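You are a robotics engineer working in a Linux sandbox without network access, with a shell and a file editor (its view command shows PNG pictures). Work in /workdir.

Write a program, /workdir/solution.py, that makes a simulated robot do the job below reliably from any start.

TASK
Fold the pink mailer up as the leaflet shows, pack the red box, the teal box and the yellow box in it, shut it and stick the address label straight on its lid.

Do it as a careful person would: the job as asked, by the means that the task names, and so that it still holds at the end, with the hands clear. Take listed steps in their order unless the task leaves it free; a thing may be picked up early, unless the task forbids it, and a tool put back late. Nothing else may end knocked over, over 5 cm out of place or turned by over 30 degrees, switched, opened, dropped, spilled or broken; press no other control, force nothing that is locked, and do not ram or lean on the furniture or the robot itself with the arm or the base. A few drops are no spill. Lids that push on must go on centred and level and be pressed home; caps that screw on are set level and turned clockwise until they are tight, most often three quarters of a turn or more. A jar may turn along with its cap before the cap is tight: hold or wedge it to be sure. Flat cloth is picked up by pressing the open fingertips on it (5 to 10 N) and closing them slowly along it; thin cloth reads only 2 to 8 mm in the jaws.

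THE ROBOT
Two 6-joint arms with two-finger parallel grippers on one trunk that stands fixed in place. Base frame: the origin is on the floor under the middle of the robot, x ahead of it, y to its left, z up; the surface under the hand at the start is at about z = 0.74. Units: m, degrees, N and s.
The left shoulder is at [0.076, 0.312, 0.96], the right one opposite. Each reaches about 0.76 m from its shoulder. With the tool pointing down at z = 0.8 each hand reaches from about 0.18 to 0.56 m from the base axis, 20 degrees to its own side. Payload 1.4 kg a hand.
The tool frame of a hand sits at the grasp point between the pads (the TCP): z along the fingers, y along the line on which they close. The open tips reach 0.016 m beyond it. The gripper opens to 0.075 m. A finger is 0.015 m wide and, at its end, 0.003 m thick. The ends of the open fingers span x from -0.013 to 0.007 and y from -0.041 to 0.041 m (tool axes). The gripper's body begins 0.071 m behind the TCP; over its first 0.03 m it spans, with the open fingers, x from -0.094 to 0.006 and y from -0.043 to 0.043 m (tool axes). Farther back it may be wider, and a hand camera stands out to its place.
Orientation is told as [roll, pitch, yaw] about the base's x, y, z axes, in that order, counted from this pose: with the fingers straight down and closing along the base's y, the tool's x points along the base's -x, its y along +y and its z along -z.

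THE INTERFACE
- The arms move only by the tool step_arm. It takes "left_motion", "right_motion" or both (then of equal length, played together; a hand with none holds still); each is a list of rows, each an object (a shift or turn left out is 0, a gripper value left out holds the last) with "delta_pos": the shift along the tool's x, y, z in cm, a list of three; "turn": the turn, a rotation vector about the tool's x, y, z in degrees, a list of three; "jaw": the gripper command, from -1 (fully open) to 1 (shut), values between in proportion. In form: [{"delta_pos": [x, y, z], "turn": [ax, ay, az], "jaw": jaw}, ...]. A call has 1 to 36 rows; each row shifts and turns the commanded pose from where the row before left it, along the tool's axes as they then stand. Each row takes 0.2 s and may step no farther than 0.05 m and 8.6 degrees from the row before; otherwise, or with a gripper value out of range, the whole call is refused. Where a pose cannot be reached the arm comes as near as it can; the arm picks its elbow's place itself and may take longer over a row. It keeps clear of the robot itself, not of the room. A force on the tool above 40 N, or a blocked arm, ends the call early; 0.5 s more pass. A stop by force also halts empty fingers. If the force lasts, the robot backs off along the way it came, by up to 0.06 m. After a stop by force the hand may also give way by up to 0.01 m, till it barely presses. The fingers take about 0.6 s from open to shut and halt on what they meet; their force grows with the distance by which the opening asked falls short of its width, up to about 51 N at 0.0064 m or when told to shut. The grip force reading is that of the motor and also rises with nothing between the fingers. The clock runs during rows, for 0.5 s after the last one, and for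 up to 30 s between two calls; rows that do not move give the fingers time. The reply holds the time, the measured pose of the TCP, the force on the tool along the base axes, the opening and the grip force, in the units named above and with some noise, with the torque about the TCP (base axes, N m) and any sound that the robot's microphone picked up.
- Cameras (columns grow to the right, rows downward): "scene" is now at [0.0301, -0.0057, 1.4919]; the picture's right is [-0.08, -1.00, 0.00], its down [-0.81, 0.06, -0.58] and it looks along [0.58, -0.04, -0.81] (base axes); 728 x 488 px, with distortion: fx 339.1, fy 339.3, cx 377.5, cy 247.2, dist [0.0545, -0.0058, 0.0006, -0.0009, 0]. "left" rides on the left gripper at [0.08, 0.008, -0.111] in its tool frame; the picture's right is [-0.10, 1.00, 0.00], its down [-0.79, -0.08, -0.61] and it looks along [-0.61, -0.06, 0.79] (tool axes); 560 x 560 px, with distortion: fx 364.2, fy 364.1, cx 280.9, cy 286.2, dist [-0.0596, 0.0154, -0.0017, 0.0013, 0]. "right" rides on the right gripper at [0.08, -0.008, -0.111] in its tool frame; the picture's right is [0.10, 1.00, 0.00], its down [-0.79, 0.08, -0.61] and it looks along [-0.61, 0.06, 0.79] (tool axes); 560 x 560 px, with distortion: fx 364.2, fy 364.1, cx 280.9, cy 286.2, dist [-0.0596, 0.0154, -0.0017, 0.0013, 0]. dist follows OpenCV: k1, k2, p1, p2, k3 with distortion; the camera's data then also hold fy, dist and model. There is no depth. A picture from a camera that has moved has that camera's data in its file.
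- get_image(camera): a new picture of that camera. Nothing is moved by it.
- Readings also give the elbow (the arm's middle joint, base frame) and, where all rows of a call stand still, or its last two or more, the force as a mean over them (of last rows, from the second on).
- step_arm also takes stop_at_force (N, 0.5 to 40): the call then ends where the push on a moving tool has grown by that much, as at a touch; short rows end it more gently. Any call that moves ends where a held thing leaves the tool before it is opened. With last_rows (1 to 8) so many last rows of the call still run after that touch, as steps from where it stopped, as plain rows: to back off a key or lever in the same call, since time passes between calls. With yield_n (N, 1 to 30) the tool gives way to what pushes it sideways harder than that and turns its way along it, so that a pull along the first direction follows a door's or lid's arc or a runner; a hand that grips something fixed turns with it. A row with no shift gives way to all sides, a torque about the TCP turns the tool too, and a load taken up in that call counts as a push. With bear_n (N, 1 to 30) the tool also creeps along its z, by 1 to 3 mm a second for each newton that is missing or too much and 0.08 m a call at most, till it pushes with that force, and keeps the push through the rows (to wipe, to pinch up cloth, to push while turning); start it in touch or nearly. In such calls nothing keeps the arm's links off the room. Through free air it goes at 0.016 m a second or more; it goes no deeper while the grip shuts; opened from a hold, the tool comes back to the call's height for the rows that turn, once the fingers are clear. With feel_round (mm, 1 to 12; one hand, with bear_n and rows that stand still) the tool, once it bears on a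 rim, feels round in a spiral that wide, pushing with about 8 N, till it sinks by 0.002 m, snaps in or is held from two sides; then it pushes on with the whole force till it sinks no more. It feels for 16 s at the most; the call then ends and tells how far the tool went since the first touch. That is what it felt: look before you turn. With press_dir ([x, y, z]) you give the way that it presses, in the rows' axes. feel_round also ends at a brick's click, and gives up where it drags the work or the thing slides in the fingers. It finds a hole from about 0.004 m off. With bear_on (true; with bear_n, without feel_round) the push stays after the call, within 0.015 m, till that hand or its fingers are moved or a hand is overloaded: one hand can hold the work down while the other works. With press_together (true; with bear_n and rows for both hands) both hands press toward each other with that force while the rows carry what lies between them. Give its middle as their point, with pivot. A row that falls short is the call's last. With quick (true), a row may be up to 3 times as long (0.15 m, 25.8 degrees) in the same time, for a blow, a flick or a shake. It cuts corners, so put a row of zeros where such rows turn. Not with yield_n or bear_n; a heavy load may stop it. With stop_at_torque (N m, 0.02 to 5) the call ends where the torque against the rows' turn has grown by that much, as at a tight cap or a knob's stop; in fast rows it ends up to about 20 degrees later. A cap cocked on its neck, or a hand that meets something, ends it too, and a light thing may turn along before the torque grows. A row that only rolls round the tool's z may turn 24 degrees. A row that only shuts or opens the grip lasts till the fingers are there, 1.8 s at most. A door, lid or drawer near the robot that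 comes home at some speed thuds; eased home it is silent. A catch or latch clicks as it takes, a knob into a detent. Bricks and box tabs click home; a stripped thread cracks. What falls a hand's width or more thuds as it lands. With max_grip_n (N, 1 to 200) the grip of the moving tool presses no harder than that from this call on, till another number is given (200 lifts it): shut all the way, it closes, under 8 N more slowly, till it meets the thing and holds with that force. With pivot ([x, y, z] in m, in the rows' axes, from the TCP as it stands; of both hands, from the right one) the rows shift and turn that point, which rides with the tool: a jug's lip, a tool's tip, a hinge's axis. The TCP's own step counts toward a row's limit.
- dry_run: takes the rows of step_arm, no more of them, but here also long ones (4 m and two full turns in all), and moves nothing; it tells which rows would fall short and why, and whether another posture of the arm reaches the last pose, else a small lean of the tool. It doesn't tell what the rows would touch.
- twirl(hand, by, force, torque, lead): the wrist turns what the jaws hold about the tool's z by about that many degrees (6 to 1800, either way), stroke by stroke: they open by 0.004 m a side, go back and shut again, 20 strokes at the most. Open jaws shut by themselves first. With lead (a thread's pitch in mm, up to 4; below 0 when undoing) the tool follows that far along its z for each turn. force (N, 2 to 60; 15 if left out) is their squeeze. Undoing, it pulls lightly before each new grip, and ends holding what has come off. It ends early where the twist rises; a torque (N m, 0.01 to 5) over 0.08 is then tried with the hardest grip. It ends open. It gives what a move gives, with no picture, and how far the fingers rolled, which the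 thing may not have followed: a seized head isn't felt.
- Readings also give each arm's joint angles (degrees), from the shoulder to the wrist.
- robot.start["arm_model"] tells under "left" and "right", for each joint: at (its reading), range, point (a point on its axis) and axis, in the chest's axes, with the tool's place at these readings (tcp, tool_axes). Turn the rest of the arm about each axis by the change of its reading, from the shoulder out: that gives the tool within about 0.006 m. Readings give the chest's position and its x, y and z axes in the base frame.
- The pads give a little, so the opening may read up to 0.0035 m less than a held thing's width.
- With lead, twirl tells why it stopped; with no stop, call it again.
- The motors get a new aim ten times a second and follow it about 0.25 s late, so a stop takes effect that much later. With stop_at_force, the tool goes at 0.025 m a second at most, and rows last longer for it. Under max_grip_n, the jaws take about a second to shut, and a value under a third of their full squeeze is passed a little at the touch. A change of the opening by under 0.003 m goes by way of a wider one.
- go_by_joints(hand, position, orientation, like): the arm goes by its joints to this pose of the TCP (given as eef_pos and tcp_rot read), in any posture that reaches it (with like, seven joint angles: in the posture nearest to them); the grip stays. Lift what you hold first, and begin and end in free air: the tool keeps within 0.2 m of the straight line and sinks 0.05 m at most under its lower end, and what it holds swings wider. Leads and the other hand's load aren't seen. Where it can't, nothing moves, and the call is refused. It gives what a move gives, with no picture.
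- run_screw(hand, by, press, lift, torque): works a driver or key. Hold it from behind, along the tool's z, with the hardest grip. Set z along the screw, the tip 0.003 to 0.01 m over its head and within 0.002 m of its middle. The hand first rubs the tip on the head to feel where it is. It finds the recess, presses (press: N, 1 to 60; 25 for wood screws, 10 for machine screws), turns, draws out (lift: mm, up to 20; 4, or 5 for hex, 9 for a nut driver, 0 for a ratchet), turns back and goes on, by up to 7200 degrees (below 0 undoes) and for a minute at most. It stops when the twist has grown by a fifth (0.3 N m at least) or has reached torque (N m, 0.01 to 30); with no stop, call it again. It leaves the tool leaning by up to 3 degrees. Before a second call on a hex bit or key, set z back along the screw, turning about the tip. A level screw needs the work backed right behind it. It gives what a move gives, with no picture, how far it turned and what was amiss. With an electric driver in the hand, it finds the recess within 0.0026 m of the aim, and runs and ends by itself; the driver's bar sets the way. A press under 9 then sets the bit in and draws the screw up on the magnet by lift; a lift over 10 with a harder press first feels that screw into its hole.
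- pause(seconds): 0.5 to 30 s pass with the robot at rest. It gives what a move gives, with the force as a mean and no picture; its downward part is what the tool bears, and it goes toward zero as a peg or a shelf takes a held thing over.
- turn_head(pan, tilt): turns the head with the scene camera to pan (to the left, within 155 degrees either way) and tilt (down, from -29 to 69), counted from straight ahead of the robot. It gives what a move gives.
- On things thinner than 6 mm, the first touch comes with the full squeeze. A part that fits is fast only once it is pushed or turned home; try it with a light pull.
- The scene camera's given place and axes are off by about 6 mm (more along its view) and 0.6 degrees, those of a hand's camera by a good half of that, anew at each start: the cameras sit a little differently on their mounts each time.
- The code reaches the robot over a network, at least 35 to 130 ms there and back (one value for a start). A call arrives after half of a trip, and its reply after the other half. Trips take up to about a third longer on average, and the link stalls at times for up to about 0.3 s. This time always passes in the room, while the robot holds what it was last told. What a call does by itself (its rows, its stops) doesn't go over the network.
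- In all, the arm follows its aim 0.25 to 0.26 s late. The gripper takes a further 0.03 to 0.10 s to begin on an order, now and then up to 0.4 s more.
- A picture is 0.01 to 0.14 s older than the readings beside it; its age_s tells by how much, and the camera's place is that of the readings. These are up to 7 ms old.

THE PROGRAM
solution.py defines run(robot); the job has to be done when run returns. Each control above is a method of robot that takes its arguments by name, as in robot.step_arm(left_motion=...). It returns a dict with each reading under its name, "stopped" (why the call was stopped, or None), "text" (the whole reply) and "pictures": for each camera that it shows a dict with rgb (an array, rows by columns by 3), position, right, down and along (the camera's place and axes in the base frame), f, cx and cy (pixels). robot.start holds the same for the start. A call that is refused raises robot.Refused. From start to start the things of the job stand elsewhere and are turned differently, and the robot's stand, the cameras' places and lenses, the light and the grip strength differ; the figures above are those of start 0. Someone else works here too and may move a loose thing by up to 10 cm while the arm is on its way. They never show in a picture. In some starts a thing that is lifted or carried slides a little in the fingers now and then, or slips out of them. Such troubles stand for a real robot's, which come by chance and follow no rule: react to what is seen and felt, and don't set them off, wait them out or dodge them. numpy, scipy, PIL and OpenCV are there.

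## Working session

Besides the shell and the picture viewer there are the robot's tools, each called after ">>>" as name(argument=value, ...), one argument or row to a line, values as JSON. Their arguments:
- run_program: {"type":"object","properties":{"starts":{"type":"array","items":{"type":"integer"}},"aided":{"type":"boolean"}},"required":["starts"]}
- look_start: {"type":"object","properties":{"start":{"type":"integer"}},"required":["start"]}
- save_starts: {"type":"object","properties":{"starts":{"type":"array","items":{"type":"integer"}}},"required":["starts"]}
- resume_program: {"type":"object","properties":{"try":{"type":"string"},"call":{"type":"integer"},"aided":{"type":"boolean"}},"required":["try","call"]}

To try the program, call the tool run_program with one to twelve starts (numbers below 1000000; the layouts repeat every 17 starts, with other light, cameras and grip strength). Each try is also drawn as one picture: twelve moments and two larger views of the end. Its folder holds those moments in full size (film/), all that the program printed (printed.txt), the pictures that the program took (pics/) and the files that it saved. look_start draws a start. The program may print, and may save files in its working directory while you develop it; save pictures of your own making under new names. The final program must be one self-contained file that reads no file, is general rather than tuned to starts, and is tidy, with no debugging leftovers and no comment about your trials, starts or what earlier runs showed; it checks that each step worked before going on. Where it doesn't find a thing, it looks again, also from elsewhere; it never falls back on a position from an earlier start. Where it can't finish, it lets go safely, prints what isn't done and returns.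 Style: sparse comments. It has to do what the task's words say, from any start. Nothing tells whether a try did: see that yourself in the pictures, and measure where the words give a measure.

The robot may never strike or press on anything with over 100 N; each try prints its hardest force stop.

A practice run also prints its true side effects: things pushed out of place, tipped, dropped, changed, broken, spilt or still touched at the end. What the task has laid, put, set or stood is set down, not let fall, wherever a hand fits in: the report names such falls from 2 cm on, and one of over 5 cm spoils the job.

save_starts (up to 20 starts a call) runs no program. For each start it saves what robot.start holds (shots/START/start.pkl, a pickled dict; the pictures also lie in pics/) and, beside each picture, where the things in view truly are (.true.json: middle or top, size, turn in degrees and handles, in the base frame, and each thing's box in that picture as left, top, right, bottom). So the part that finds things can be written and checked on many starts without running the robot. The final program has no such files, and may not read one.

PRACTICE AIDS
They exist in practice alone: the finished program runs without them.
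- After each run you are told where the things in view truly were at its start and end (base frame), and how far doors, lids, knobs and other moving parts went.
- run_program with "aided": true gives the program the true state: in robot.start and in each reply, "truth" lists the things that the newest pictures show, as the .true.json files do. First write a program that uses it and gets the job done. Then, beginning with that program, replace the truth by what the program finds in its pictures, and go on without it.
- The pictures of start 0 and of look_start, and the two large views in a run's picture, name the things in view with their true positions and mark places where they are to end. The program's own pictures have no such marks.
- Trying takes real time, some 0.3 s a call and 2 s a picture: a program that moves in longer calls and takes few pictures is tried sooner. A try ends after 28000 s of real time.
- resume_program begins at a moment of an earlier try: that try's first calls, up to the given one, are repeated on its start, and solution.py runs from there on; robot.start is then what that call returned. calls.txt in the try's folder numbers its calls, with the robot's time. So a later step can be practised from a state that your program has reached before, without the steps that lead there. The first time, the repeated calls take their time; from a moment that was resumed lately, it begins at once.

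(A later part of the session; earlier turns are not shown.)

View /tmp/lid.png

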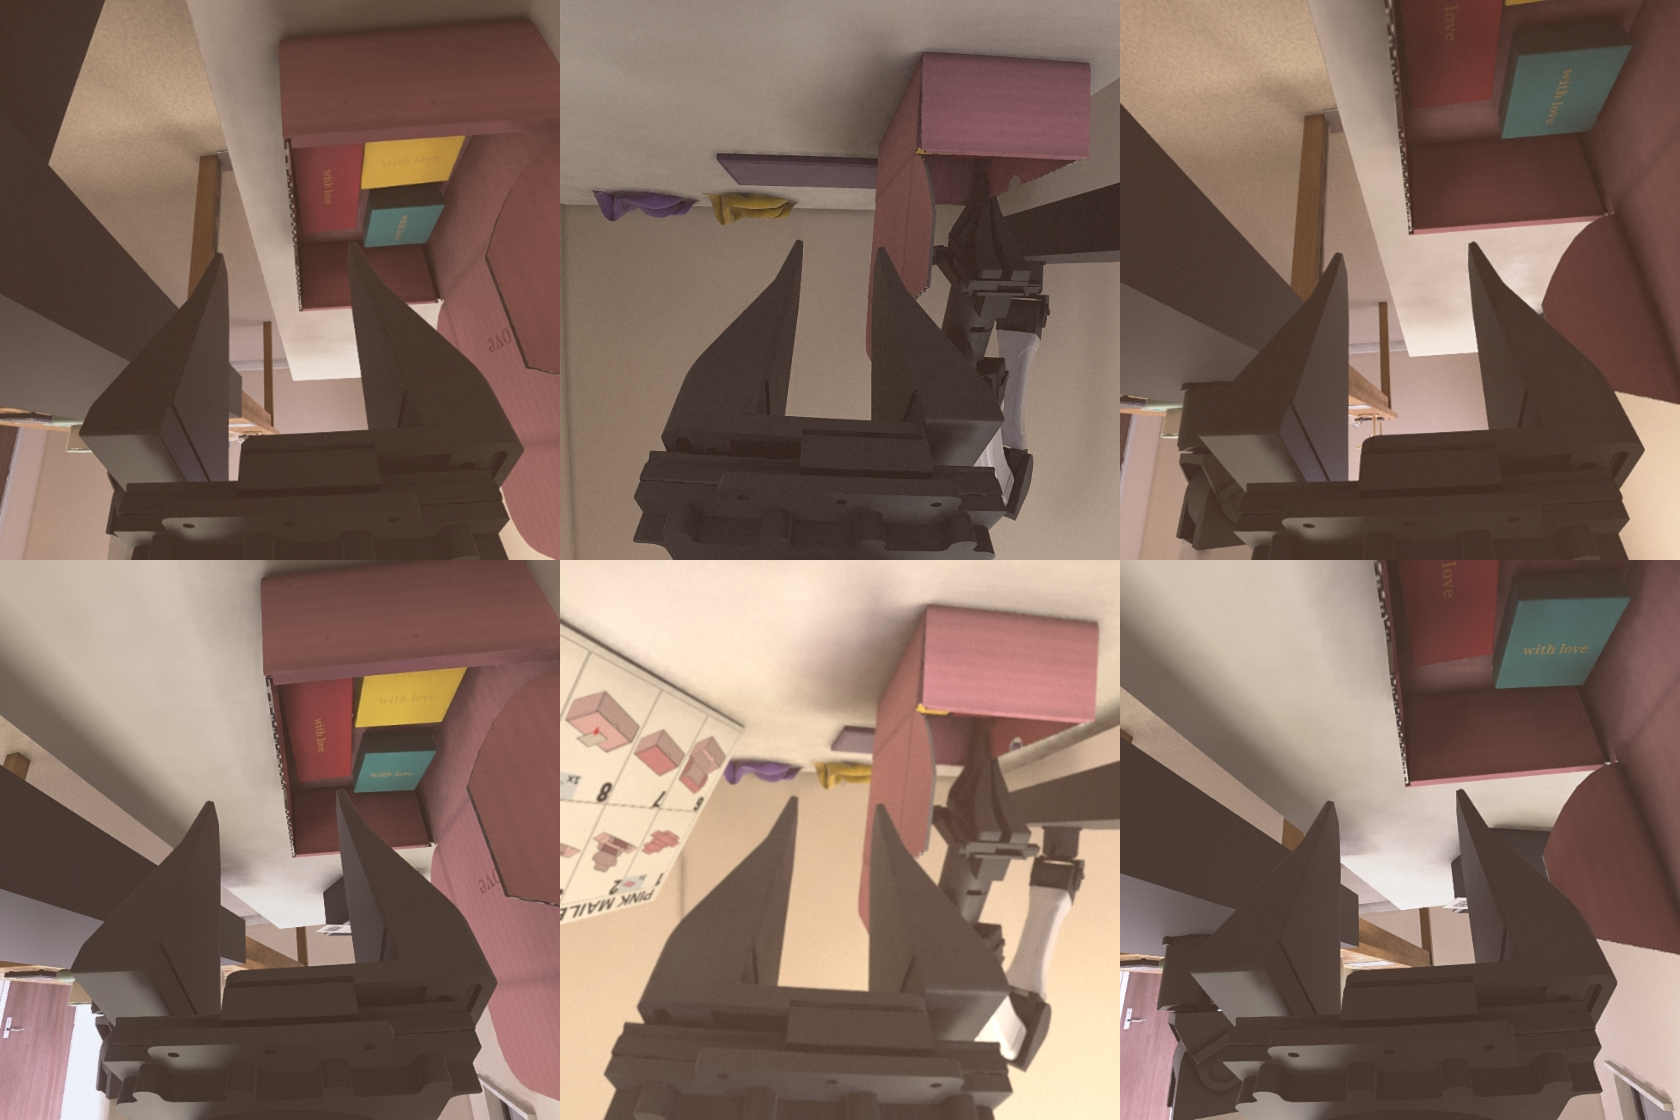

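View /tmp/lid2.png

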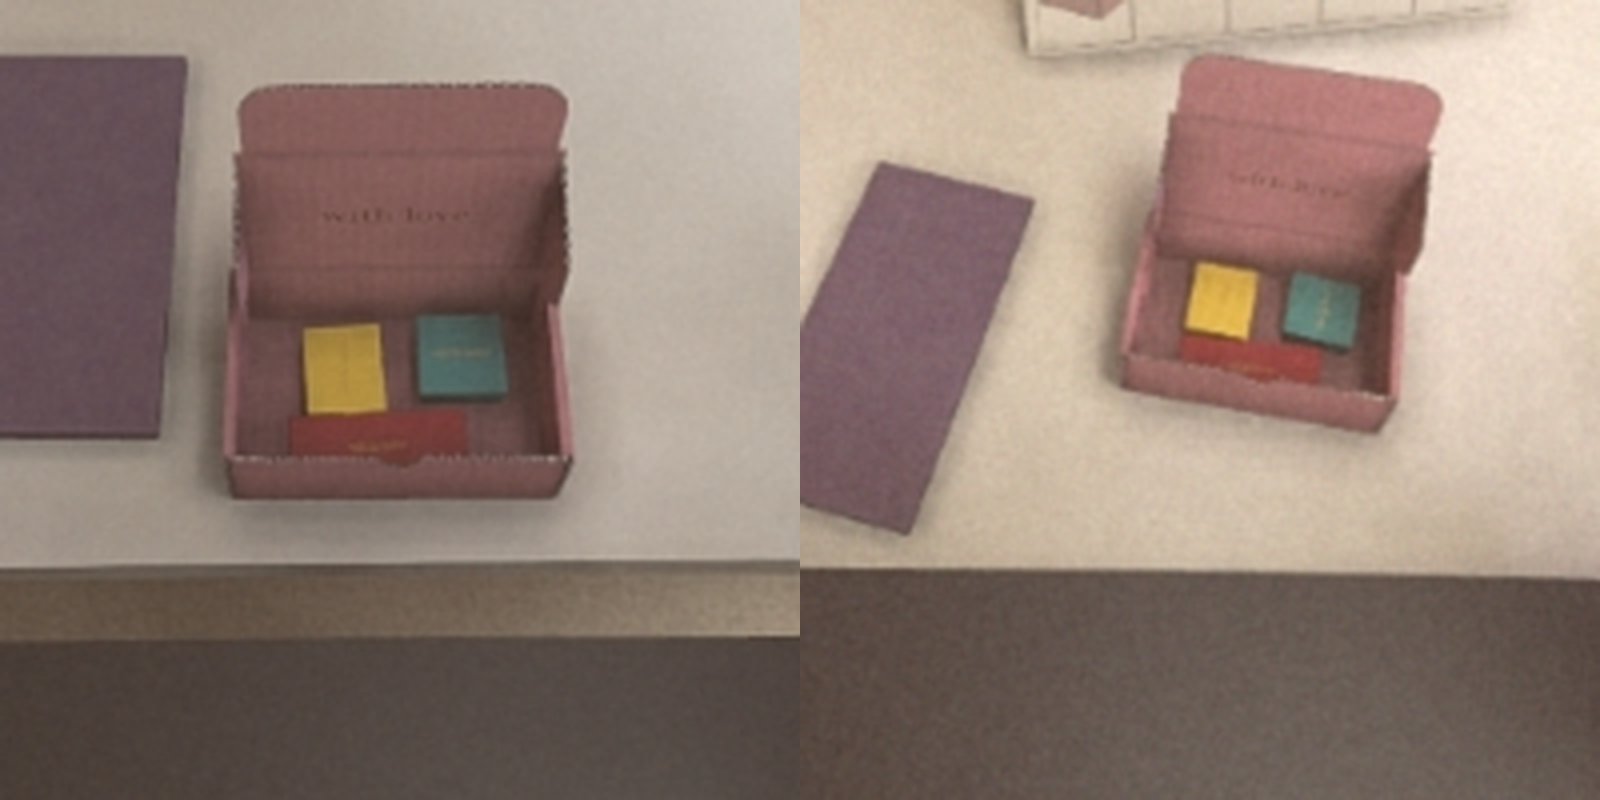

